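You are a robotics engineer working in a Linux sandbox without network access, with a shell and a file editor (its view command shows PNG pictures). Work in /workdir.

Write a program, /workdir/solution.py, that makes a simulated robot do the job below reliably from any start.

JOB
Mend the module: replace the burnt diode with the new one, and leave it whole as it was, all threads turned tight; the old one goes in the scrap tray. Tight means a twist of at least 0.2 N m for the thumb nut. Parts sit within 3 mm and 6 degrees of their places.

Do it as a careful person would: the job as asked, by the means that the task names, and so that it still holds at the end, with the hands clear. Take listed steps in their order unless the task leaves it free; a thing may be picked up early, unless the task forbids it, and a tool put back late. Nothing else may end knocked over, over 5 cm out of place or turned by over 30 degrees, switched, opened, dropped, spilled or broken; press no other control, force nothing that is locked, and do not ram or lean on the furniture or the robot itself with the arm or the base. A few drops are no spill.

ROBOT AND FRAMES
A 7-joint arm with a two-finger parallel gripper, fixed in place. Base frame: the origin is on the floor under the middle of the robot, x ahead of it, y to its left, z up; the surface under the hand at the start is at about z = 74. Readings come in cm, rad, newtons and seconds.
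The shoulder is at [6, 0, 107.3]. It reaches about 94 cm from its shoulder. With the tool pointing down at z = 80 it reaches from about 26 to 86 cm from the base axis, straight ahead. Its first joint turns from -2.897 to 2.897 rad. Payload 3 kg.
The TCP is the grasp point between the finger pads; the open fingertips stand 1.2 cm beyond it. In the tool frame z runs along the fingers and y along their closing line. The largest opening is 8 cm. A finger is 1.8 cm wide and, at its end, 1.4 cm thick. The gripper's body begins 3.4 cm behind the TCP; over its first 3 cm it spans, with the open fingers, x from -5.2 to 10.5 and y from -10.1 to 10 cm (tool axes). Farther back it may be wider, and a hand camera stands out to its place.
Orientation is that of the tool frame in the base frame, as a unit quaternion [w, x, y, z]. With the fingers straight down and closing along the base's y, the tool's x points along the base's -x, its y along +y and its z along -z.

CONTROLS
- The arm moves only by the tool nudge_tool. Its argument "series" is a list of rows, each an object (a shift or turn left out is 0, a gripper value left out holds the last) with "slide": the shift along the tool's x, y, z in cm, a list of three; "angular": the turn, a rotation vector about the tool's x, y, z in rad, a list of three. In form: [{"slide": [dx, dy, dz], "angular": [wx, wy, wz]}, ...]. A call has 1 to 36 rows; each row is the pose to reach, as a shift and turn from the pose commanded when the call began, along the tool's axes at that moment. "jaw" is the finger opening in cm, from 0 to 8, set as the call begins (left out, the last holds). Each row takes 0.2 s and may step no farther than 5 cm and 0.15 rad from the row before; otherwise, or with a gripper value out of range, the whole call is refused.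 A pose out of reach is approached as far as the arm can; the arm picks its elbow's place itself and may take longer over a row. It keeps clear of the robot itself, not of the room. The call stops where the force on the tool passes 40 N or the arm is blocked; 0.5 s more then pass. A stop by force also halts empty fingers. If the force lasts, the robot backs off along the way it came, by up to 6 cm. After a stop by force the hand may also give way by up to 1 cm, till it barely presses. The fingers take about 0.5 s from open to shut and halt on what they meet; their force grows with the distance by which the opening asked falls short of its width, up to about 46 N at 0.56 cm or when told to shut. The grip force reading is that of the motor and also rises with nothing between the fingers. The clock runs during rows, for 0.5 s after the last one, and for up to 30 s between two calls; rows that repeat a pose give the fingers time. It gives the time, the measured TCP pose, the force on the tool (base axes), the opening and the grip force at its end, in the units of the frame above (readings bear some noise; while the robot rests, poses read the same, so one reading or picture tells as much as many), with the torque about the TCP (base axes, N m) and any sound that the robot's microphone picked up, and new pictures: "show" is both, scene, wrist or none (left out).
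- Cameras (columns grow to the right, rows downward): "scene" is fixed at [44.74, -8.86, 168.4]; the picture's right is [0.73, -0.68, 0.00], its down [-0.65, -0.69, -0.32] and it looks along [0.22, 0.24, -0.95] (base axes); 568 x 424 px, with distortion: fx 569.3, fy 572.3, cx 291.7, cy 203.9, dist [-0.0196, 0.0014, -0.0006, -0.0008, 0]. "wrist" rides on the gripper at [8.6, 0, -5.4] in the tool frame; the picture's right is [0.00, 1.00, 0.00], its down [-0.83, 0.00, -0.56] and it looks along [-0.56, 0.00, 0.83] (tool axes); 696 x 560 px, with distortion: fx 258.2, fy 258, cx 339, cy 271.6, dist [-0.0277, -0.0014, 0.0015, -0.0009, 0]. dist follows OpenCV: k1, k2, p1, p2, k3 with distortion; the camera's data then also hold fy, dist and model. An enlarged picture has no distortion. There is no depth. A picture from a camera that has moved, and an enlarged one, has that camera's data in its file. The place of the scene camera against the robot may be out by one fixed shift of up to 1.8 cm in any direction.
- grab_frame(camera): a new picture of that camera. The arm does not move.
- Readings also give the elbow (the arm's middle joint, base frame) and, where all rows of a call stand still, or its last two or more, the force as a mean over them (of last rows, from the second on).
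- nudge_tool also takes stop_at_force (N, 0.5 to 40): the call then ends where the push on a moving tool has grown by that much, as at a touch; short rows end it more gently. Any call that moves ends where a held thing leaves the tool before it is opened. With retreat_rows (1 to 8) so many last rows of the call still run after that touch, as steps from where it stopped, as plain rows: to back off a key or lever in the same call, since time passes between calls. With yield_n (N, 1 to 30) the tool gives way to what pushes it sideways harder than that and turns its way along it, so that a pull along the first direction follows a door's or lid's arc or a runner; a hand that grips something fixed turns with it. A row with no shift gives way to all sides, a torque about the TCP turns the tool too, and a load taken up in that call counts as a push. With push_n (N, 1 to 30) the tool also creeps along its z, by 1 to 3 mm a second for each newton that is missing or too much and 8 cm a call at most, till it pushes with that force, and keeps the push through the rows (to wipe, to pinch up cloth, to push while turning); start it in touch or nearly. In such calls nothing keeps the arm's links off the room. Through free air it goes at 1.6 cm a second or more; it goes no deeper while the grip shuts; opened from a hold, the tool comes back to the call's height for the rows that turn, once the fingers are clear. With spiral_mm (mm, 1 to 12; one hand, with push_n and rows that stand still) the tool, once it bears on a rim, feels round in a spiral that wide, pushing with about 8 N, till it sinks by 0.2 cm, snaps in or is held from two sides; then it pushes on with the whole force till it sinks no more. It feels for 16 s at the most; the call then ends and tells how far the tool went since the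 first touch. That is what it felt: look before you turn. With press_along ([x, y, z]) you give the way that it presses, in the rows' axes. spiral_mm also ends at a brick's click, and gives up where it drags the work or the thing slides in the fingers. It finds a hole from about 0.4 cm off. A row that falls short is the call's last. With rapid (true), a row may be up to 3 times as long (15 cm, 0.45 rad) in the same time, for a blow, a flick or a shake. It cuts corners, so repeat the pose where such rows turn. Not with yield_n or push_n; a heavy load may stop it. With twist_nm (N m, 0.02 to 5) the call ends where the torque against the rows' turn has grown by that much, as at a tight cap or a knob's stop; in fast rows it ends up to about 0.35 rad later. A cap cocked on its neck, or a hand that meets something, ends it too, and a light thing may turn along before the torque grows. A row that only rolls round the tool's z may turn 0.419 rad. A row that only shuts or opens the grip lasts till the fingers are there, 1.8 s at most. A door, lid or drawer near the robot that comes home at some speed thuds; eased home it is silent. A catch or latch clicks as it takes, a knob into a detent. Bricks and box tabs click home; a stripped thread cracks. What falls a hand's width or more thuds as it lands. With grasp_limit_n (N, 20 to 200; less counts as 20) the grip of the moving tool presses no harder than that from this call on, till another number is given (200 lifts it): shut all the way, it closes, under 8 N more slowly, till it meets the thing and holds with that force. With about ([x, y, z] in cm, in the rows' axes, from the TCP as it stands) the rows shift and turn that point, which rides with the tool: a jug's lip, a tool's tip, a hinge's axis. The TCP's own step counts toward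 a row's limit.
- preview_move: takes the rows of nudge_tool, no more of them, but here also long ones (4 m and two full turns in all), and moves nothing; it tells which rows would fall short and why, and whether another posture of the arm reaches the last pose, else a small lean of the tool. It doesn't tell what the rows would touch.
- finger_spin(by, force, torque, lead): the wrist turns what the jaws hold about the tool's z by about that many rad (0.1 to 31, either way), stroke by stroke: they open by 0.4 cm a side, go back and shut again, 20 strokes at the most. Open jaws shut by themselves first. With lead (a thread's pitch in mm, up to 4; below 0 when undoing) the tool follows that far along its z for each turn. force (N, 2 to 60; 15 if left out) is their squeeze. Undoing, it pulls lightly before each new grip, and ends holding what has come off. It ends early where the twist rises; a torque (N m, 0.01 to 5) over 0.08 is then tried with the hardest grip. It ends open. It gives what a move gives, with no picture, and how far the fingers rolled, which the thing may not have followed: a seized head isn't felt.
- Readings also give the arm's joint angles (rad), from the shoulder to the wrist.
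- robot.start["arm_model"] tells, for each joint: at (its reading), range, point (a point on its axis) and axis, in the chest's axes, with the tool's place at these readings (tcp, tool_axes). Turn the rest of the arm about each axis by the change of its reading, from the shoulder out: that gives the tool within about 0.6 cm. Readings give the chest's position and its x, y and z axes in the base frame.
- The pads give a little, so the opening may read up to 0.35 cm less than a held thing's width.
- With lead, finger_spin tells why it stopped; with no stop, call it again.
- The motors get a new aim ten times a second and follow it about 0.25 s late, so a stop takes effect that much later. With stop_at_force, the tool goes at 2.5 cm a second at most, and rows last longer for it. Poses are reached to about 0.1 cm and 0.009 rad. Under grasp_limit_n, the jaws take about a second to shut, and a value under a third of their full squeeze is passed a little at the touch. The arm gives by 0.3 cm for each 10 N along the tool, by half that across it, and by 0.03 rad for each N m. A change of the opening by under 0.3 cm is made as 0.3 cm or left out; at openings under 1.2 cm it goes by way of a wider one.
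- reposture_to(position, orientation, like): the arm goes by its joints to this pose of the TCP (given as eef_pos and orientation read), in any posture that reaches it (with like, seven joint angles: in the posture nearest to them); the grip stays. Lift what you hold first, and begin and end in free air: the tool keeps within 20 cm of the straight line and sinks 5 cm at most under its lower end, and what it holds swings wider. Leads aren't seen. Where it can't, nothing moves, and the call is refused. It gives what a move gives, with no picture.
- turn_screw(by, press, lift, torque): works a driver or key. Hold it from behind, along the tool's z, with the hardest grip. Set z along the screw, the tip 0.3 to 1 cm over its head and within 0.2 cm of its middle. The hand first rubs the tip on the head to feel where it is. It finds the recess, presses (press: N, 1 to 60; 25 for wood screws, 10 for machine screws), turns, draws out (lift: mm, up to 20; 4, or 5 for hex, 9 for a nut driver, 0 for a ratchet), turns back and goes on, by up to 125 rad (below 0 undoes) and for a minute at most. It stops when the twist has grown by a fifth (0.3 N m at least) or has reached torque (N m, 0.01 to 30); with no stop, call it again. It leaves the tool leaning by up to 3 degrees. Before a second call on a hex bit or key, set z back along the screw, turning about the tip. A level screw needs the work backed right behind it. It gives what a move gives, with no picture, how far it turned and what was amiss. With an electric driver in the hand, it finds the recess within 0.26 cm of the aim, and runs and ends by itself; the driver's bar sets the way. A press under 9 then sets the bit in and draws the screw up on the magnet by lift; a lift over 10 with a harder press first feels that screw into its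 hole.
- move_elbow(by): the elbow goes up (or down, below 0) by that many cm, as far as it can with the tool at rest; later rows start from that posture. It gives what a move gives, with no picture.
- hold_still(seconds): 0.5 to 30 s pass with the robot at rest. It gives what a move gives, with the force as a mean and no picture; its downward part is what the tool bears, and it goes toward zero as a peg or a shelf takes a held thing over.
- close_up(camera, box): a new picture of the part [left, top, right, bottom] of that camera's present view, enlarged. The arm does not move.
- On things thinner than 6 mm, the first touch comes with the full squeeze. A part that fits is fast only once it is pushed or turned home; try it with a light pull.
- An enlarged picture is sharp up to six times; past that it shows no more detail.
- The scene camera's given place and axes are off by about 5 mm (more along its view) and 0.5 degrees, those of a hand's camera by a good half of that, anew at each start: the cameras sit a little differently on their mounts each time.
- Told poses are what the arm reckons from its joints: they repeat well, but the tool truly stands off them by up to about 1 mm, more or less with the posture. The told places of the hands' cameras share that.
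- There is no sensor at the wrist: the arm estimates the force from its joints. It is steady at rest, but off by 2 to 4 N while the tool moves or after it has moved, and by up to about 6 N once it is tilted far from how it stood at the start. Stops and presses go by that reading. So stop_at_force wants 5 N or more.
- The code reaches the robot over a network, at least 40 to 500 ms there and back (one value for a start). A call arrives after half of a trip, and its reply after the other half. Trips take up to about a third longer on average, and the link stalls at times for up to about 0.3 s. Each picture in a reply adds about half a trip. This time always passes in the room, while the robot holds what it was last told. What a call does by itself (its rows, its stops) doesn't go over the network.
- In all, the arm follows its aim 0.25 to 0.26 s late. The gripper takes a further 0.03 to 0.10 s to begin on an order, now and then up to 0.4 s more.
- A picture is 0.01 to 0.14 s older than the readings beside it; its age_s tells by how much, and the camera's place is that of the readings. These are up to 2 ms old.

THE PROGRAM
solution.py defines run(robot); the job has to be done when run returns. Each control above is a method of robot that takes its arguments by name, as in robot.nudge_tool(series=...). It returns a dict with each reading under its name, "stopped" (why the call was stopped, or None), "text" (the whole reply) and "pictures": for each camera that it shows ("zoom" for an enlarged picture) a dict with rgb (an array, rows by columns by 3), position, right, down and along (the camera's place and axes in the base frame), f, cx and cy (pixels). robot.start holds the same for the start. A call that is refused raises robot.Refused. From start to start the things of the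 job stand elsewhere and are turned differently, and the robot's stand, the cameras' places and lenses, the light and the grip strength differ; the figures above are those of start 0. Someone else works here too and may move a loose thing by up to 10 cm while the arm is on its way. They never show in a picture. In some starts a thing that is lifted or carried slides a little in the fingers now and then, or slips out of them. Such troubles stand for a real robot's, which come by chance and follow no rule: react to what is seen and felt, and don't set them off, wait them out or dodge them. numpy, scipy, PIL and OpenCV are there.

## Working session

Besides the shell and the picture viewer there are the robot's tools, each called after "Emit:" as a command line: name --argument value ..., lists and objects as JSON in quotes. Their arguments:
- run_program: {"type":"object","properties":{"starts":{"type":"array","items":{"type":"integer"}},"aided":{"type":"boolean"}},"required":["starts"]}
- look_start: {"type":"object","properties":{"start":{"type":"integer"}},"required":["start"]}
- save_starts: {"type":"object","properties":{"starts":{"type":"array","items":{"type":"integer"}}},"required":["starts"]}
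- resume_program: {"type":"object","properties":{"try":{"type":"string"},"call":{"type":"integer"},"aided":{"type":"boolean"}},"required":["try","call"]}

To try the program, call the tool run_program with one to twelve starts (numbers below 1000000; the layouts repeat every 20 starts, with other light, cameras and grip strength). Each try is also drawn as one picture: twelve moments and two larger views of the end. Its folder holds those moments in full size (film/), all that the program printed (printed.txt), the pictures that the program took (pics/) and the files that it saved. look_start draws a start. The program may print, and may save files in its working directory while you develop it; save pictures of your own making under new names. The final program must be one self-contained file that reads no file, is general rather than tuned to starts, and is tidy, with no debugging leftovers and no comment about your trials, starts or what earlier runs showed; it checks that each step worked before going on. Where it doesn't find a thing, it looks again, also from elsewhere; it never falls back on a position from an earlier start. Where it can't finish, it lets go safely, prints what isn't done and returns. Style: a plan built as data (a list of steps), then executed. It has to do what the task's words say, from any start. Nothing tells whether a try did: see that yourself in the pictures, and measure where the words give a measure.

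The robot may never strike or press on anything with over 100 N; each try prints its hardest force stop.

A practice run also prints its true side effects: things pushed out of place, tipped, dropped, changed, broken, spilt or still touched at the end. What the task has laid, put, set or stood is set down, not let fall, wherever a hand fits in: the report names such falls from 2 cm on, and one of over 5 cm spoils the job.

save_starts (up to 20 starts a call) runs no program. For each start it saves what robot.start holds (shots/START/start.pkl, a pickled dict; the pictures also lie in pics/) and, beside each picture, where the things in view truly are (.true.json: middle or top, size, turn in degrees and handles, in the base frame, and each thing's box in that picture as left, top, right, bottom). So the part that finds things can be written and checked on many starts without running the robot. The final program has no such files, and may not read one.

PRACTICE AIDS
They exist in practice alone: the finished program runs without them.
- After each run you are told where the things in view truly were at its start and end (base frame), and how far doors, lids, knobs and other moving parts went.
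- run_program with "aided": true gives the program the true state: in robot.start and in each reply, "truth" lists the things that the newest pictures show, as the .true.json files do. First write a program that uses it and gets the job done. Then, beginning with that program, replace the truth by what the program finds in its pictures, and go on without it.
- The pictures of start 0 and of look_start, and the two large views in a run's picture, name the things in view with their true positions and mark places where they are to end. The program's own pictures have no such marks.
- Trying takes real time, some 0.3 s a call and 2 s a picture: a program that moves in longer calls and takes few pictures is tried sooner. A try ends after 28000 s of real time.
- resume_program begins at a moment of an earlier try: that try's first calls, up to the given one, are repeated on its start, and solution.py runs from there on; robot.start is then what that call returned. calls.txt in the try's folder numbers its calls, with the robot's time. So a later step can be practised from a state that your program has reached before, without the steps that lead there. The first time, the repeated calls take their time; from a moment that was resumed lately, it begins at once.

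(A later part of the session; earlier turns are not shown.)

```bash
cd /workdir; cat src/e_bench.py
```

```text
# ---------------------------------------------------------------------------------------------
# What is where, and where the hand has room
# ---------------------------------------------------------------------------------------------

GRIP_DEPTH = 0.8
HOVER = 4.0
MOST_LEAN = 1.0
PIVOT_COST, REGRIP_COST, MISS_COST = 1.5, 3.0, 2.5
WORK_SPACE = block(88, 64, 0, 0, y=6)           # about the module; there may be walls past its ends


@dataclass(eq=False)
class Thing:
    name: str
    kind: Kind
    base: object = None                         # what it moves with: the module, the arm or nothing
    local: np.ndarray = None                    # its pose on that base, as last known
    known: bool = False
    seat: np.ndarray = None                     # the pose on the module at which it belongs
    misses: tuple = ()                          # widths of the grips that have failed since it was last lifted

    @property
    def frame(self):
        return self.local if self.base is None else self.base.frame @ self.local

    @property
    def middle(self):
        return placed(self.frame, (0, 0, self.kind.middle))

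    def put(self, frame, base=None):
        self.base, self.known = base, True
        self.local = frame if base is None else inverse(base.frame) @ frame

    def mount(self, module, seat):
        self.base, self.local, self.seat, self.known = module, seat, seat, True


@dataclass
class Places:
    """Poses, in the frame of a base, at which a thing may be let go, and what speaks against each."""
    base: Thing
    local: np.ndarray
    costs: np.ndarray = 0.0
    most_lean: float = MOST_LEAN
    best_roll: float = 0.0

    @property
    def frames(self):
        return self.base.frame @ self.local


@dataclass
class Grip:
    tool: np.ndarray                            # where the fingers shut
    hold: np.ndarray                            # the tool's pose in the thing's frame once they have
    width: float
    opening: float
    cost: float = 0.0

    @property
    def approach(self):
        return shift(*HOVER * upward(self.tool)) @ self.tool


class Relief:
    """The height of the table and of what stands on it, each thing grown sideways by a margin."""
    CELL, CELLS = 0.25, 960

    def __init__(self, things, margin=0.0):
        self.heights = np.full((self.CELLS, self.CELLS), TABLE, np.float32)
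        solids = [(placed(thing.frame, corners(box))[:, 2].max(), placed(thing.frame, corners(grown(box, margin))))
                  for thing in things for box in thing.kind.solids or [thing.kind.bounds]]
        for top, points in sorted(solids, key=lambda solid: solid[0]):
            cv2.fillConvexPoly(self.heights, cv2.convexHull(self._cells(points)), top)

    def _cells(self, points):
        return np.clip(points[..., :2] / self.CELL + (self.CELLS + 1) / 2, 0, self.CELLS - 1).astype(np.int32)

    def at(self, points):
        cells = self._cells(points)
        return self.heights[cells[..., 1], cells[..., 0]]

    def room(self, frames, points):
        """For each pose, how far the points that ride on it could sink before one touches."""
        rooms = [np.zeros(0)]
        for some in np.split(frames, range(200, len(frames), 200)):
            world = carried(some, points)
            rooms.append((world[..., 2] - self.at(world)).min(1))
        return np.concatenate(rooms)

    def lay(self, kind, rest, places):
        """About how a thing would lie on one of its sides at each of many places (x, y, z, yaw)."""
        lying = kind.resting(rest)
        low, high = np.sort(placed(lying, kind.bounds), 0)
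        foot = lattice(*[np.linspace(low[k], high[k], int((high[k] - low[k]) / 0.9) + 2) for k in (0, 1)], [0.0])
        heights = self.at(carried(level_poses(places), foot))
        heights -= np.float32(kind.hollow * (np.abs(foot[:, :2]) < high[:2] - 0.1).all(1))
        slopes = lattice(*[(0, 0.1, -0.1, 0.25, -0.25, 0.45, -0.45, 0.7, -0.7)] * 2)
        levels = np.array([(heights - np.float32(foot[:, :2] @ slope)).max(1) for slope in slopes])
        lowest = (levels + 0.2 * length(slopes, axis=1, keepdims=True)).argmin(0)
        tilts = poses(np.pad(np.arctan(slopes[lowest, ::-1] * (1, -1)), ((0, 0), (3, 1))))
        return level_poses(np.column_stack([places[:, :2], levels[lowest, range(len(places))], places[:, 3]])) @ tilts @ lying

    def oddness(self, kind, frames):
        """How unlikely it is that a thing lies in each of many poses: tilted, or sunk into the ground."""
        points = carried(frames, corners(kind.bounds))
        ground = self.at(points)
        tilt = np.arccos(np.clip(np.abs(frames[:, 2, :3]).max(1), 0, 1))
        sunk = (np.minimum(ground, TABLE + BACK_SHEET[1, 2]) - points[..., 2]).max(1)
        return 0.08 * tilt * (1 + (np.ptp(ground, axis=1) < 0.1)) + np.interp(sunk, (0.1, 0.5, 3), (0, 0.08, 2))


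def holds_of(kind, leans, lines=None):
    """Tool poses, in a thing's frame, at which the fingers shut on it."""
    return np.array([pose(line.height * UP, (line.roll, 0, 0)) @ tool_at([0, 0, 0, line.angle + side, 0, 0])
                     @ pose(turn=(0, lean, 0)) @ shift(z=-GRIP_DEPTH)
                     for line in lines or kind.lines for side in (-np.pi / 2, np.pi / 2)
                     for lean in leans if abs(lean) <= line.leans])


def may_pivot(kind, holds):
    """Whether a thing so held can stand on its pins between the fingers while they turn upright."""
    return kind.on_pins & (np.abs(holds[..., 1, 1]) > 0.9) & (lean_of(holds) > 0.12) & (lean_of(holds) < MOST_LEAN)


class Bench:
    def __init__(self, arm):
        kinds = {"module": MODULE, "lid": LID, "heat sink": SINK, "first nut": NUT, "second nut": NUT,
                 "new diode": DIODE, "burnt diode": BURNT_DIODE, "sound diode": DIODE, "other sound diode": DIODE,
                 "scrap tray": TRAY, "holder": HOLDER, "leaflet": LEAFLET}
        self.arm = arm
        self.things = {name: Thing(name, kind) for name, kind in kinds.items()}
        self.module = self["module"]
        self.overviews = []
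        self.lots = np.random.default_rng(0).permutation(3000)

    def __getitem__(self, name):
        return self.things[name]

    @property
    def held(self):
        return next((thing for thing in self.things.values() if thing.base is self.arm), None)

    def standing(self, *but):
        """The things whose places are known, except these and what is in the hand."""
        return [thing for thing in self.things.values()
                if thing.known and thing.base is not self.arm and thing not in but]

    def mounted(self):
        return [thing for thing in self.standing() if thing.base is self.module]

    def note(self, thing, frame):
        """Record where a loose thing was found. On the axis of its seat it counts as a part of the module."""
        last = frame if thing.local is None else thing.frame
        twins = thing.kind.twins if frame[2, 2] > 0.99 else [0.0]
        thing.put(min((frame @ spin(turn) for turn in twins), key=lambda twin: gap(twin, last)[1]))
        if thing.seat is not None:
            off = inverse(self.module.frame @ thing.seat) @ thing.frame
            turned = tilt_of(off) if thing.kind is NUT else length(turn_of(off))
            if length(off[:2, 3]) < 0.25 and off[2, 3] < 0.9 and turned < 0.12:
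                thing.put(self.module.frame @ thing.seat @ shift(z=max(off[2, 3], 0)), self.module)

    def assembly(self, *but):
        """The shape of the module with the parts that are on it."""
        parts = [(part.kind.shape, part.local) for part in self.mounted() if part not in but]
        return joined([(MODULE.shape, np.eye(4)), *parts])

    def covers(self, points):
        """Which points lie over the part of the table on which the work goes on."""
        local = placed(inverse(self.module.frame), points)
        return ((local > WORK_SPACE[0]) & (local < WORK_SPACE[1]))[..., :2].all(-1)

    def open_ground(self, points):
        """Which points lie where a loose thing is worth looking for: about in reach, and not on the leaflet."""
        leaflet = Relief(thing for thing in self.standing() if thing.kind is LEAFLET)
        return self.covers(points) & (length(points[:, :2] - SHOULDER[:2], axis=1) < 98) & (leaflet.at(points) == TABLE)

    def room(self, tools, opening, margin):
        """How far the hand, with what it holds, could sink from each pose."""
        points = hand_points(opening)
        if self.held:
            points = np.vstack([points, placed(self.held.local, surface(self.held.kind.bounds, 1.0))])
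        return Relief(self.standing(), margin).room(np.array(tools), points)

    def travel(self, target, opening=8.0):
        """Go to a pose. Long ways are gone with the wrist bent, lest it turn over. An empty hand is opened so far."""
        far = np.greater(gap(self.arm.aim, target), (6, 0.3)).any()
        for tool in (*straightened(self.arm.aim), *straightened(target), target) if far else (target,):
            self._cross(tool, opening)

    def _cross(self, target, opening):
        """Go round the robot and over whatever stands on the way. If held up, go back."""
        jaw, clearance, pace = ({}, 2.8, 2.0) if self.held else ({"jaw": opening}, 1.0, 3.0)
        start, end = self.arm.line_to(target)
        stances = np.linspace(start, end, 60)
        bearings = np.linspace(bearing(start), bearing(end), len(stances))
        radii = length(stances[:, :2] - SHOULDER[:2], axis=1)
        radii = np.maximum(radii, min(radii[0], radii[-1], 42))
        stances[:, :2] = SHOULDER[:2] + np.transpose(radii * [np.cos(bearings), np.sin(bearings)])
        room = self.room([tool_at(stance) for stance in stances], max([self.arm.opening, *jaw.values()]), margin=1.3)
        way = np.linspace(0, length((end - start)[:2]) + 10 * length((end - start)[3:]), len(stances))
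        needed = stances[:, 2] + np.maximum(min(clearance, 1.0 + way[-1]) - room, 0)
        stances[:, 2] = (needed - 0.6 * np.abs(way[:, None] - way)).max(1)
        legs = [np.array([start, stances[0]]), stances, np.array([stances[-1], end])]
        rows = flat(eased(leg, pace) for leg in legs if length(leg[-1] - leg[0]) > 0.01) + [target]
        if not self.arm.follow(rows, **jaw) and np.greater(gap(self.arm.frame, target), (0.5, 0.05)).any():
            self.arm.retrace([tool_at(start), *rows])
            raise Trouble("the arm was held up on its way")
        self.arm.trim()

    def lookout(self, point, height, heading):
        """A pose from which the wrist camera has a point in view, facing as near a heading as it can."""
        choices = lattice(spaced(-np.pi, np.pi, 0.2), np.arange(0, 1.3 * height, 2), (0, 4, 8))
        tools = np.array([tool_at([*point + (height + higher) * UP, heading + turn, 0, 0]) @ shift(x=back)
                          for turn, back, higher in choices])
        costs = np.abs(choices) @ (1.0, 0.08, 0.1)
        fine = reachable(tools, spare=1.0) & (np.abs(posture(tools)[2]) < 2.2) & self.covers(tools[:, :3, 3])
        fine[fine] = self.room(tools[fine].reshape(-1, 4, 4), 8, margin=1.5) > 1.5
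        return tools[np.argmin(np.where(fine, costs, np.inf))] if fine.any() else None

    # ----- choosing grips and places

    def effort(self, thing, tools, openings, most_lean=MOST_LEAN, best_roll=0.0):
        """How awkward each of some tool poses at a thing is; infinite where the hand can't be."""
        lean, (stretch, bend, roll) = lean_of(tools), posture(tools)
        effort = (3 * lean + 0.1 * (roll - best_roll) ** 2 + 4 * np.maximum(np.abs(roll) - ROLL_PLAY, 0)
                  + 1.5 * np.maximum(stretch - 70, 0) + 5 * np.maximum(0.1 - bend, 0))
        fine = (lean < most_lean) & (np.abs(tools[..., 2, 1]) < 0.45)
        fine[fine] = reachable(tools[fine]) & reachable(shift(z=HOVER) @ tools[fine])
        ends = np.abs(carried(inverse(self.module.frame) @ tools[fine], HAND_CORNERS)[..., 0]).max(1)
        effort[fine] += 3 * np.maximum(ends - WORK_SPACE[1, 0] + 2, 0)
        near, wide = (Relief(self.standing(thing), margin) for margin in (0.25, 1.0))
        for opening in np.unique(openings):
            some, points = fine & (openings == opening), hand_points(opening)
            fine[some] = near.room(tools[some], points) > 0.08
            effort[some & fine] += 0.5 * (wide.room(tools[some & fine], points) < 0)
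        return np.where(fine, effort, np.inf)

    def _costs(self, thing, places, holds):
        """What it costs to let a thing go at each of some places from each of some holds."""
        tools = places.frames[:, None] @ holds
        effort = self.effort(thing, tools, thing.kind.opening(holds), places.most_lean, places.best_roll)
        return effort + np.reshape(places.costs, (-1, 1))

    def _onward(self, thing, places, holds):
        """What it costs to bring a thing from each of some holds to the best place without leaving it."""
        costs = self._costs(thing, places, holds).min(0)
        for upright in holds_of(thing.kind, [0.0], thing.kind.lines[:1]):
            pivots = np.isinf(costs) & may_pivot(thing.kind, holds) & (holds[:, 1, 1] * upright[1, 1] > 0)
            if pivots.any():
                footings = self.footings(thing, upright)
                costs[pivots] = PIVOT_COST + self._costs(thing, footings, holds[pivots]).min(0, initial=np.inf)
        return costs

    def choose(self, thing, places):
        """The best of some places for the thing as it is held, or None."""
        costs = self._costs(thing, places, inverse(thing.local)[None])[:, 0]
        return places.frames[costs.argmin()] if np.isfinite(costs).any() else None

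    def _grips(self, thing, frame, line):
        """The grips along one closing line that bring a thing to this pose as the fingers shut."""
        twist = 0.0 if thing.kind is NUT else gap(frame, thing.frame)[1]
        tools = frame @ holds_of(thing.kind, np.radians(np.arange(-180, 180, 5)), [line])
        tools = tools[(lean_of(tools) < MOST_LEAN) & (twist < 0.45)]
        opening = min(line.width + FINGER_PLAY + 4.4 * twist, 8)
        lifts = np.clip(0.3 - Relief(self.standing(thing), 0.25).room(tools, hand_points(opening)), 0, line.slack)
        tools[:, :3, 3] += lifts[:, None] * upward(tools)
        costs = self.effort(thing, tools, opening) + 3 * lifts + 0.3 / line.slack + 6 * np.maximum(twist, np.abs(tools[:, 2, 1]))
        return [Grip(tool, inverse(frame) @ tool, line.width, opening, cost)
                for tool, cost in zip(tools, costs) if np.isfinite(cost)]

    def _rough_grips(self, thing, line, count=100000):
        """Grips off a thing's middle and askew, with little play: for one that is hard to get at."""
        kind, random = thing.kind, np.random.default_rng(0)
        holds = holds_of(kind, np.radians(np.arange(-180, 180, 5)), [line._replace(leans=np.pi)])
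        holds = holds[np.argsort(lean_of(thing.frame @ holds))[(random.geometric(0.08, count) - 1) % len(holds)]]
        aside = 0.6 + 0.35 * kind.bounds[1, 0]
        offsets = poses(random.uniform((-aside, 0, -1.2, 0, 0, 0), (aside, 0, 0, 0, 0, 0), (count, 6)))
        twists = random.triangular(-1, 0, 1, (count, 6)) * (0, 0, 0, 0.5, 0, 0.9)
        middle = shift(*thing.middle)
        tools = (middle @ poses(twists * (0, 0, 0, 0, 0, 1)) @ inverse(middle) @ thing.frame @ holds @ shift(z=GRIP_DEPTH)
                 @ poses(twists * (0, 0, 0, 1, 0, 0)) @ shift(z=-GRIP_DEPTH) @ offsets)
        some = np.flatnonzero(reachable(tools))[:count // 5]
        tools, holds, offsets, twists = tools[some], holds[some], offsets[some], twists[some]
        spans = 2 * np.abs(carried(inverse(tools) @ thing.frame, kind.shape.points[::3])[..., 1]).max(1)
        openings = np.minimum(0.3 * np.ceil((spans + random.uniform(0.3, FINGER_PLAY, len(some))) / 0.3), 8)
        costs = (self.effort(thing, tools, openings) + 4 * length(twists, axis=1) + 1 / np.maximum(openings - spans, 0.01)
                 + np.abs(offsets[:, 0, 3]) / aside - offsets[:, 2, 3])
        inside, grips = lattice(*[spaced(*ends, 0.3) for ends in kind.body.T]), []
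        for k in np.argsort(costs)[:300]:
            between = placed(inverse(holds[k] @ offsets[k]), inside)
            area = 0.3 ** 3 / line.width * ((np.abs(between[:, 0]) < 0.9) & (between[:, 2] < 1.2)).sum()
            if costs[k] < 20 and area > 0.5:
                grips.append(Grip(tools[k], holds[k] @ offsets[k], line.width, openings[k],
                                  costs[k] + 2 / area + 1 / line.slack))
        return grips

    def plan_grip(self, thing, places=None):
        """The best grip on a thing where it lies, with an eye to where it is to go."""
        lines, turns = thing.kind.lines, NUT.twins[:6] if thing.kind is NUT else [0.0]
        grips = flat(self._grips(thing, thing.frame @ spin(turn), line) for turn in turns for line in lines)
        if thing.kind.on_pins and thing.base is None and tilt_of(thing.frame) < 0.8:
            grips += flat(self._grips(thing, stood_up(thing.frame) @ pose(turn=(tilt, 0, 0)), lines[0])
                          for tilt in np.linspace(-0.4, 0.4, 9))
        if thing.misses or not grips:
            grips += flat(self._rough_grips(thing, line) for line in lines)
        if not grips:
            raise Trouble(f"the fingers can't get at the {thing.name}")
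        costs = np.array([grip.cost + MISS_COST * thing.misses.count(grip.width) for grip in grips])
        holds = np.array([grip.hold for grip in grips])
        if places is not None:
            onward = self._onward(thing, places, holds)
            if np.isinf(onward).all():
                onward = self._costs(thing, self.stopovers(thing, places), holds).min(0)
            costs += np.minimum(onward, 100)
        return grips[costs.argmin()]

    def free_spots(self, thing, turn, scattered=False):
        """Level poses on the module's frame, so turned, where the table or the back sheet is bare, and their costs.

        Either a few near the thing, or more of them from all over.
        """
        spots = lattice(*[np.arange(*WORK_SPACE[:, k], 1.5) for k in (0, 1)], [0.0])
        footprint = placed(spin(turn), face(grown(thing.kind.bounds, 2.4), 2, 0, 1.0) * (1, 1, 0))
        around = placed(self.module.frame, spots[:, None] + footprint)
        levels = Relief(self.standing(thing), 0.4).at(around) - TABLE
        bare = np.max([view.colour_at("table", view.project(around)) for view in self.overviews], 0) > 0
        free = (np.abs(levels - BACK_SHEET[1, 2]) < 0.01).all(1) | ((levels == 0) & bare).all(1)
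        for other in self.standing(thing):
            if other.base is None and other.kind is DIODE:
                free &= length((around - other.middle)[..., :2], axis=2).min(1) > 9
        free &= length((around.mean(1) - SHOULDER)[:, :2], axis=1) < 76
        places = np.column_stack([spots[:, :2], levels[:, 0], np.full(len(spots), turn)])[free]
        near = placed(inverse(self.module.frame), thing.middle) / 3 + (0, -2, 0)
        costs = 0.05 * length((places[:, :3] - near)[:, :2], axis=1)
        chosen = self.lots[self.lots < len(places)][:16] if scattered else np.argsort(costs)[:21:3]
        return level_poses(places[chosen]), costs[chosen]

    def draw_anew(self):
        """Have other spots offered from now on."""
        self.lots = np.roll(self.lots, 700)

    def parking(self, thing, scattered=False):
        """Places at which a part can wait, upright if that can be done."""
        kind, options = thing.kind, []
        small = length(kind.bounds[1, :2]) < 3
        lies = [(kind.resting(kind.rests[0]), 20.0 * kind.on_pins)]
        lies += [(shift(z=0.3) @ kind.resting(rest), 6.0 * (not kind.on_pins)) for rest in kind.rests[1:]]
        lies += [(shift(z=0.2) @ kind.resting(slant), 0.7) for slant in kind.slants]
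        for way in (0.0,) if small else (0.0, np.pi / 2):
            for spot, far in zip(*self.free_spots(thing, way, scattered)):
                options += [(spot @ spin(turn) @ lie, far + cost)
                            for turn in np.arange(0, 6.2, np.pi / 6 if small else np.pi) for lie, cost in lies]
        if not options:
            raise Trouble(f"there is no free place for the {thing.name}")
        return Places(self.module, *map(np.array, zip(*options)))

    def settled(self, thing, frames):
        """The poses in which a thing comes to rest from these: on the face that lies under its middle."""
        kind, frames = thing.kind, np.array(frames)
        normals = np.concatenate([-frames[:, :3, :3], frames[:, :3, :3]], 2).transpose(0, 2, 1)
        faces = (normals[..., 2] / np.abs(kind.bounds - kind.middle * UP).ravel()).argmin(1)
        normals = normals[range(len(frames)), faces]
        turns = np.cross(normals, -UP) / np.sinc(np.arccos(np.clip(-normals[:, 2:], -1, 1)) / np.pi)
        middles = carried(frames, kind.middle * UP[None])[:, 0]
        frames = poses(np.hstack([middles, turns])) @ poses(np.hstack([-middles, 0 * turns])) @ frames
        frames[:, 2, 3] += Relief(self.standing(thing)).at(middles) - carried(frames, corners(kind.bounds))[..., 2].min(1)
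        return frames

    def stopovers(self, thing, places):
        """Places at which a part can be left to be gripped anew, costed with the whole way on to other places."""
        parking = self.parking(thing, scattered=True)
        holds = holds_of(thing.kind, np.radians(np.arange(-180, 180, 10)))
        leaving = self._costs(thing, parking, holds)
        taking = self.effort(thing, shift(z=0.5) @ self.settled(thing, parking.frames)[:, None] @ holds,
                             thing.kind.opening(holds))
        taking[thing.kind.on_pins & (parking.local[:, 2, 2] > 0.9)] = np.inf
        onward = self._onward(thing, places, holds)
        for _ in range(3):
            after = np.minimum((taking + onward).min(1), 50) + REGRIP_COST
            onward = np.minimum(onward, (leaving + after[:, None]).min(0))
        return Places(self.module, parking.local, parking.costs + after)

    def footings(self, diode, hold):
        """Places at which a diode can stand while the fingers turn to another hold."""
        spots, costs = self.free_spots(diode, 0.0, scattered=True)
        turned = np.reshape([spot @ spin(turn) for spot in spots for turn in NUT.twins], (-1, 4, 4))
        places = Places(self.module, turned, np.repeat(costs, len(NUT.twins)))
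        places.costs = self._costs(diode, places, hold[None])[:, 0]
        return places
```

```bash
cd /workdir; cat src/g_job.py
```

```text
# ---------------------------------------------------------------------------------------------
# The work
# ---------------------------------------------------------------------------------------------

STROKE = 4.6
STROKE_ADVANCE = THREAD_PITCH * STROKE / (2 * np.pi)
NUT_WIDTH, NUT_SQUEEZE = NUT.lines[0].width, 2.3
NUT_OPENING = NUT_WIDTH + FINGER_PLAY
TIGHTENING_TORQUE = 0.4
LIFTING_LEAD = 3.0                              # mm a turn; more than the pitch, to draw a freed nut clear
EASING_TURN = 1.5                               # back on to the thread, for a nut that binds at its end
LIGHT_PUSHES = ({"push_n": 8}, {"push_n": 8, "spiral_mm": 3})
FIRM_PUSHES = ({"push_n": 24, "spiral_mm": 3},)
HEAVIEST_LOAD = 7.5                             # N; more than any part weighs, less than the module


class Job:
    """Each step takes up from whatever state it finds, and ends with an empty hand."""

    def __init__(self, robot):
        self.arm = Arm(robot)
        self.bench = Bench(self.arm)
        self.eyes = Eyes(robot, self.bench)
        self.module = self.bench.module

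    # ----- picking and placing

    def lose(self, thing):
        """Note that a thing is not where it was thought to be."""
        thing.put(thing.frame)
        thing.known = False

    def reach_for(self, thing, grip):
        """Bring the open fingers down round a thing."""
        self.bench.travel(grip.approach, grip.opening)
        if self.arm.feel_down(grip.tool, up=upward(grip.tool)) > 0.3:
            self.lose(thing)
            raise Trouble(f"the fingers met something on their way to the {thing.name}")

    def seize(self, thing, grip):
        """Shut the fingers on a thing and lift it clear."""
        self.arm.set_jaw(0)
        if abs(self.arm.opening - grip.width + 0.08) > 0.3:
            self.lose(thing)
            self.let_go(grip.opening)
            raise Trouble(f"the fingers missed the {thing.name}")
        miss = (inverse(grip.tool) @ self.arm.frame)[:3, 3] * (1, 0, 1)
        thing.put(self.arm.frame @ inverse(grip.hold @ shift(*miss)), self.arm)
        self.arm.carrying = True
        self.lift()

    def lift(self):
        """Raise what is held clear of its surroundings, unless the module comes up with it."""
        thing, start = self.bench.held, self.arm.aim
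        room = self.bench.room([start], self.arm.opening, margin=0.5)[0]
        self.arm.follow(eased(self.arm.line_to(shift(z=np.clip(1.2 - room, 2, 8)) @ start), step=0.6))
        if self.arm.halted or self.arm.load > HEAVIEST_LOAD:
            self.arm.feel_down(start)
            self.lose(thing)
            self.let_go(min(self.arm.opening + FINGER_PLAY, 8))
            raise Trouble(f"the {thing.name} is stuck")

    def let_go(self, opening):
        self.arm.set_jaw(opening)
        self.arm.move(shift(*HOVER * upward(self.arm.aim)) @ self.arm.aim, step=1.0)

    def pick(self, thing, places=None):
        for _ in range(5):
            self.locate(thing)
            if thing.base is self.module:
                self.eyes.inspect()
            else:
                before, grip = thing.frame, self.bench.plan_grip(thing, places)
                self.bench.travel(grip.approach, min(grip.opening + 2, 8))
                self.eyes.check(thing)
                self.locate(thing)
                if gap(before, thing.frame)[0] > 0.5:
                    continue
            grip = self.bench.plan_grip(thing, places)
            thing.misses += (grip.width,)
            self.reach_for(thing, grip)
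            self.seize(thing, grip)
            thing.misses = ()
            return
        raise Trouble(f"the {thing.name} does not stay in one place")

    def hover(self, thing, places, height):
        """Hold a thing so high over the best of some places. Gives that place, or None if none suits its hold."""
        for _ in range(3):
            goal, before = self.bench.choose(thing, places), thing.local
            if goal is None:
                return None
            self.bench.travel(shift(z=height) @ goal @ inverse(thing.local))
            if not self.eyes.check_in_hand(thing):
                raise Trouble(f"the {thing.name} has turned in the fingers")
            if gap(before, thing.local)[1] < 0.05:
                break
        return goal

    def bring(self, thing, places, height):
        """Fetch a thing to above one of some places, changing grip on the way where that is needed."""
        for _ in range(8):
            if not self.bench.held:
                self.locate(thing)
                if places.base is self.module and thing.base is None:
                    self.eyes.inspect()
                self.pick(thing, places)
            goal = self.hover(thing, places, height)
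            if goal is not None:
                return goal
            if may_pivot(thing.kind, inverse(thing.local)):
                self.pivot(thing)
            else:
                self.set_down(thing, self.bench.stopovers(thing, places))
        raise Trouble(f"no grip on the {thing.name} suits its place")

    def lower(self, thing, goal):
        """Sink a held thing on to a place till it bears. Gives how far above the place it has stopped."""
        return self.arm.feel_down(goal @ inverse(thing.local), beyond=0.7)

    def stand(self, thing, goal):
        """Bring a held thing to bear on the level place under it."""
        if self.lower(thing, goal) > 0.6:
            raise Trouble(f"something is in the way under the {thing.name}")

    def leave(self, thing, goal):
        """Let go of a thing that bears on a place. If it tips from there, it has to be looked for."""
        opening, rest = thing.kind.opening(inverse(thing.local)), self.bench.settled(thing, [goal])[0]
        thing.put(rest)
        thing.known = gap(rest, goal)[1] < 0.1 and not (thing.kind.on_pins and tilt_of(rest) < 0.1)
        self.let_go(opening)

    def pivot(self, diode):
        """Stand a diode on its pins and turn the loosened fingers upright round it."""
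        line = diode.kind.lines[0]
        hold = min(holds_of(diode.kind, [0.0], [line]), key=lambda hold: gap(hold, inverse(diode.local))[1])
        goal = self.hover(diode, self.bench.footings(diode, hold), HOVER - 1)
        if goal is None:
            raise Trouble(f"there is no place to stand the {diode.name} on")
        self.stand(diode, goal)
        diode.put(goal)
        diode.known = False
        self.arm.set_jaw(line.width + 0.45)
        self.arm.move(goal @ hold, step=0.5)
        self.seize(diode, Grip(goal @ hold, hold, line.width, line.width + FINGER_PLAY))

    def set_down(self, thing, places):
        goal = self.hover(thing, places, HOVER - 1)
        if goal is None:
            raise Trouble(f"the {thing.name} can't be set down as it is held")
        self.stand(thing, goal)
        self.leave(thing, goal)
        self.locate(thing)

    def put_aside(self, thing):
        if not self.bench.held:
            self.pick(thing)
        self.set_down(thing, self.bench.parking(thing))

    def clear_box_of(self, part):
        """If a part has fallen on the box, put it aside."""
        self.locate(part)
        points = placed(inverse(self.module.frame) @ part.frame, surface(part.kind.bounds, 0.5))
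        if part.base is None and (np.abs(points) < BOX_BASE[1])[:, :2].all(1).any():
            self.put_aside(part)

    def seat(self, part, places, height, pushes):
        """Fetch a part and lower it on to the module. While it stops short, try one push after the other."""
        self.clear_box_of(part)
        goal = self.bring(part, places, height)
        self.eyes.confirm_module()

        def left():
            return part.frame[2, 3] - goal[2, 3]

        self.lower(part, goal)
        for push in pushes:
            if left() > 0.15:
                self.arm.press_down(**push)
        if part.kind in (LID, SINK):
            self.lower(part, shift(z=-left()) @ part.frame)
        if abs(left()) > 0.22:
            self.eyes.check_in_hand(part)
        if abs(left()) > 0.22:
            raise Trouble(f"the {part.name} does not go home")

    # ----- nuts

    def over_stud(self, nut, roll):
        return upright_tool(nut.middle + GRIP_DEPTH * UP, roll)

    def swing_back(self, nut, angle):
        """Roll the open fingers round a nut, ready for the next stroke."""
        self.arm.stroke(angle, nut.middle + GRIP_DEPTH * UP, NUT_OPENING)
        self.arm.trim()

    def turn(self, nut, angle, squeeze=NUT_SQUEEZE):
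        """One stroke on a nut; an angle below 0 undoes it."""
        nut.local = shift(z=-STROKE_ADVANCE * angle / STROKE) @ nut.local
        self.arm.stroke(angle, nut.middle + GRIP_DEPTH * UP, squeeze)
        if abs(self.arm.opening - NUT_WIDTH) > 0.3:
            self.lose(nut)
            raise Trouble(f"the fingers missed the {nut.name}")

    def unscrew(self, nut):
        self.eyes.inspect()
        hold = holds_of(NUT, [0.0])[0]
        self.reach_for(nut, Grip(self.over_stud(nut, STROKE / 2), hold, NUT_WIDTH, NUT_OPENING))
        squeeze = 0
        while nut.local[2, 3] + STROKE_ADVANCE < NUT_FREE:
            self.turn(nut, -STROKE, squeeze)
            self.swing_back(nut, STROKE)
            squeeze = NUT_SQUEEZE
        for _ in range(6):
            self.arm.move(self.over_stud(nut, STROKE / 2))
            if "come off" in self.arm.spin_fingers(by=-5.4, force=30, lead=-LIFTING_LEAD):
                self.seize(nut, Grip(self.arm.frame, hold, NUT_WIDTH, NUT_OPENING))
                return
            self.arm.move(self.over_stud(nut, STROKE / 2 - EASING_TURN))
            self.turn(nut, EASING_TURN)
            self.arm.set_jaw(NUT_OPENING)
        raise Trouble(f"the {nut.name} does not come off")

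    def start_thread(self, nut):
        """Set a nut on its stud and give it the first stroke, about its own axis."""
        free = shift(z=NUT_FREE - NUT_SEAT) @ nut.seat
        places = Places(self.module, np.array([free @ spin(turn) for turn in NUT.twins]),
                        most_lean=0.15, best_roll=0.3 - STROKE / 2)
        self.seat(nut, places, 2.0, LIGHT_PUSHES)
        self.module.put(shift(*(nut.frame - self.module.frame @ free)[:2, 3]) @ self.module.frame)
        tool, axis = self.arm.aim, nut.middle
        angle = STROKE / 2 - posture(tool)[2]
        shares = np.linspace(0, 1, int(angle / 0.14) + 2)[1:]
        self.arm.follow([shift(z=-0.08 - STROKE_ADVANCE * share) @ turn_about(axis, -angle * share * UP) @ tool
                         for share in shares])
        nut.put(self.module.frame @ shift(z=-STROKE_ADVANCE * angle / STROKE) @ free, self.module)
        self.arm.set_jaw(NUT_OPENING)
        self.arm.move(self.over_stud(nut, STROKE / 2))

    def run_down(self, nut):
        """Turn a started nut down and tight."""
        while nut.local[2, 3] - STROKE_ADVANCE > NUT_SEAT:
            self.swing_back(nut, -STROKE)
            self.turn(nut, STROKE)
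        self.swing_back(nut, -STROKE)
        nut.local = nut.seat
        for _ in range(5):
            self.arm.move(self.over_stud(nut, -STROKE / 2))
            told = self.arm.spin_fingers(by=12, force=50, lead=10 * THREAD_PITCH, torque=TIGHTENING_TORQUE)
            if "twist at the wrist rose" in told or "turns too hard" in told:
                self.let_go(NUT_OPENING)
                return
        raise Trouble(f"the {nut.name} does not come tight")

    # ----- the steps of the plan

    def survey(self):
        self.eyes.survey()

    def locate(self, thing):
        if not thing.known:
            self.eyes.find(thing)

    def take_off_nut(self, nut):
        self.locate(nut)
        if nut.base is self.module:
            self.unscrew(nut)
        self.put_aside(nut)

    def read_sink(self):
        sink = self.bench["heat sink"]
        sink.mount(self.module, shift(z=SINK_SEAT))
        if not self.eyes.sits_right(sink):
            self.lose(sink)
            self.locate(sink)

    def read_diodes(self):
        self.eyes.read_diodes()

    def scrap(self, diode):
        tray = self.bench["scrap tray"]
        lies = [spin(turn) @ diode.kind.resting(rest) for turn in np.arange(8) * np.pi / 4 for rest in diode.kind.rests]
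        for _ in range(5):
            self.locate(tray)
            self.locate(diode)
            if diode.base is None and (np.abs(placed(inverse(tray.frame), diode.middle)) < TRAY.bounds[1]).all():
                return
            before = tray.frame
            goal = self.bring(diode, Places(tray, shift(z=TRAY_FLOOR) @ np.array(lies)), HOVER + 1)
            tray.known = self.eyes.spot_large(tray, [self.eyes.wide()])
            if tray.known and gap(before, tray.frame)[0] < 1.5:
                self.stand(diode, goal)
                self.leave(diode, goal)
                diode.known = False
        raise Trouble(f"the {diode.name} is not in the tray")

    def verify(self, part):
        if not self.eyes.sits_right(part):
            self.lose(part)
            raise Trouble(f"the {part.name} does not sit right")

    def fit(self, part, pushes):
        self.seat(part, Places(self.module, part.seat[None], most_lean=0.25), STUD_TOP + 2.5 - part.seat[2, 3], pushes)
        opening = part.kind.opening(inverse(part.local))
        part.mount(self.module, part.seat)
        self.let_go(opening)
        self.verify(part)

    def screw_on(self, nut):
        self.locate(nut)
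        if nut.base is self.module:
            self.take_off_nut(nut)
        self.start_thread(nut)
        self.run_down(nut)
        self.verify(nut)

    def withdraw(self):
        point = self.arm.aim[:3, 3] * (0.8, 0.8, 0) + (TABLE + 25) * UP
        self.bench.travel(upright_tool(point, np.clip(self.arm.roll, -2, 2)))

    # ----- after a trouble

    def lay_down(self, thing):
        """Lower a thing on to a free spot however it sits in the fingers."""
        spots, _ = self.bench.free_spots(thing, yaw_of(inverse(self.module.frame) @ thing.frame))
        for spot in self.module.frame @ spots[:1]:
            self.bench.travel(shift(*spot[:3, 3] + 7 * UP - thing.middle) @ self.arm.aim)
        self.arm.feel_down(shift(z=TABLE + 1.3 - self.arm.aim[2, 3]) @ self.arm.aim)

    def recover(self, may_hold_on):
        """Get back into free air, with an empty hand or with a part that is seen to be well held."""
        thing = self.bench.held
        self.bench.draw_anew()
        if self.arm.carrying:
            self.lift()
            if may_hold_on and self.eyes.check_in_hand(thing):
                self.eyes.inspect()
                return
            if attempt(self.put_aside, thing, troubles=Trouble):
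                return
        if self.arm.carrying:
            self.lay_down(thing)
        if self.bench.held:
            self.lose(thing)
        self.let_go(min(self.arm.opening + FINGER_PLAY, 8))


@dataclass
class Step:
    words: str
    action: object
    thing: str = None
    settings: tuple = ()


PLAN = [
    Step("survey the table", Job.survey),
    Step("find the scrap tray", Job.locate, "scrap tray"),
    Step("find the new diode", Job.locate, "new diode"),
    Step("take off the first thumb nut", Job.take_off_nut, "first nut"),
    Step("take off the second thumb nut", Job.take_off_nut, "second nut"),
    Step("take off the lid", Job.put_aside, "lid"),
    Step("look at the heat sink", Job.read_sink),
    Step("take off the heat sink", Job.put_aside, "heat sink"),
    Step("look at the diodes", Job.read_diodes),
    Step("put the burnt diode in the scrap tray", Job.scrap, "burnt diode"),
    Step("plug in the new diode", Job.fit, "new diode", (FIRM_PUSHES,)),
    Step("put the heat sink back", Job.fit, "heat sink", (LIGHT_PUSHES,)),
    Step("put the lid back", Job.fit, "lid", (LIGHT_PUSHES,)),
    Step("screw the second thumb nut on tight", Job.screw_on, "second nut"),
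    Step("screw the first thumb nut on tight", Job.screw_on, "first nut"),
]
ATTEMPTS = 9


def attempt(action, *arguments, troubles):
    """Tells whether an action went through; prints why if it did not."""
    try:
        action(*arguments)
    except troubles as trouble:
        print(f"  trouble: {trouble}")
        return False
    return True


def carry_out(job, step, troubles):
    things = [job.bench[step.thing]] if step.thing else []
    for count in range(ATTEMPTS):
        if attempt(step.action, job, *things, *step.settings, troubles=troubles):
            return True
        if not any(attempt(job.recover, count % 3 < 2 and not again, troubles=troubles) for again in range(ATTEMPTS)):
            break
    return False


def run(robot):
    job, troubles = Job(robot), (Trouble, robot.Refused)
    for index, step in enumerate(PLAN):
        print(step.words)
        if not carry_out(job, step, troubles):
            print("Not done: " + "; ".join(later.words for later in PLAN[index:]))
            break
    else:
        print("The module is mended.")
    attempt(job.withdraw, troubles=troubles)
```

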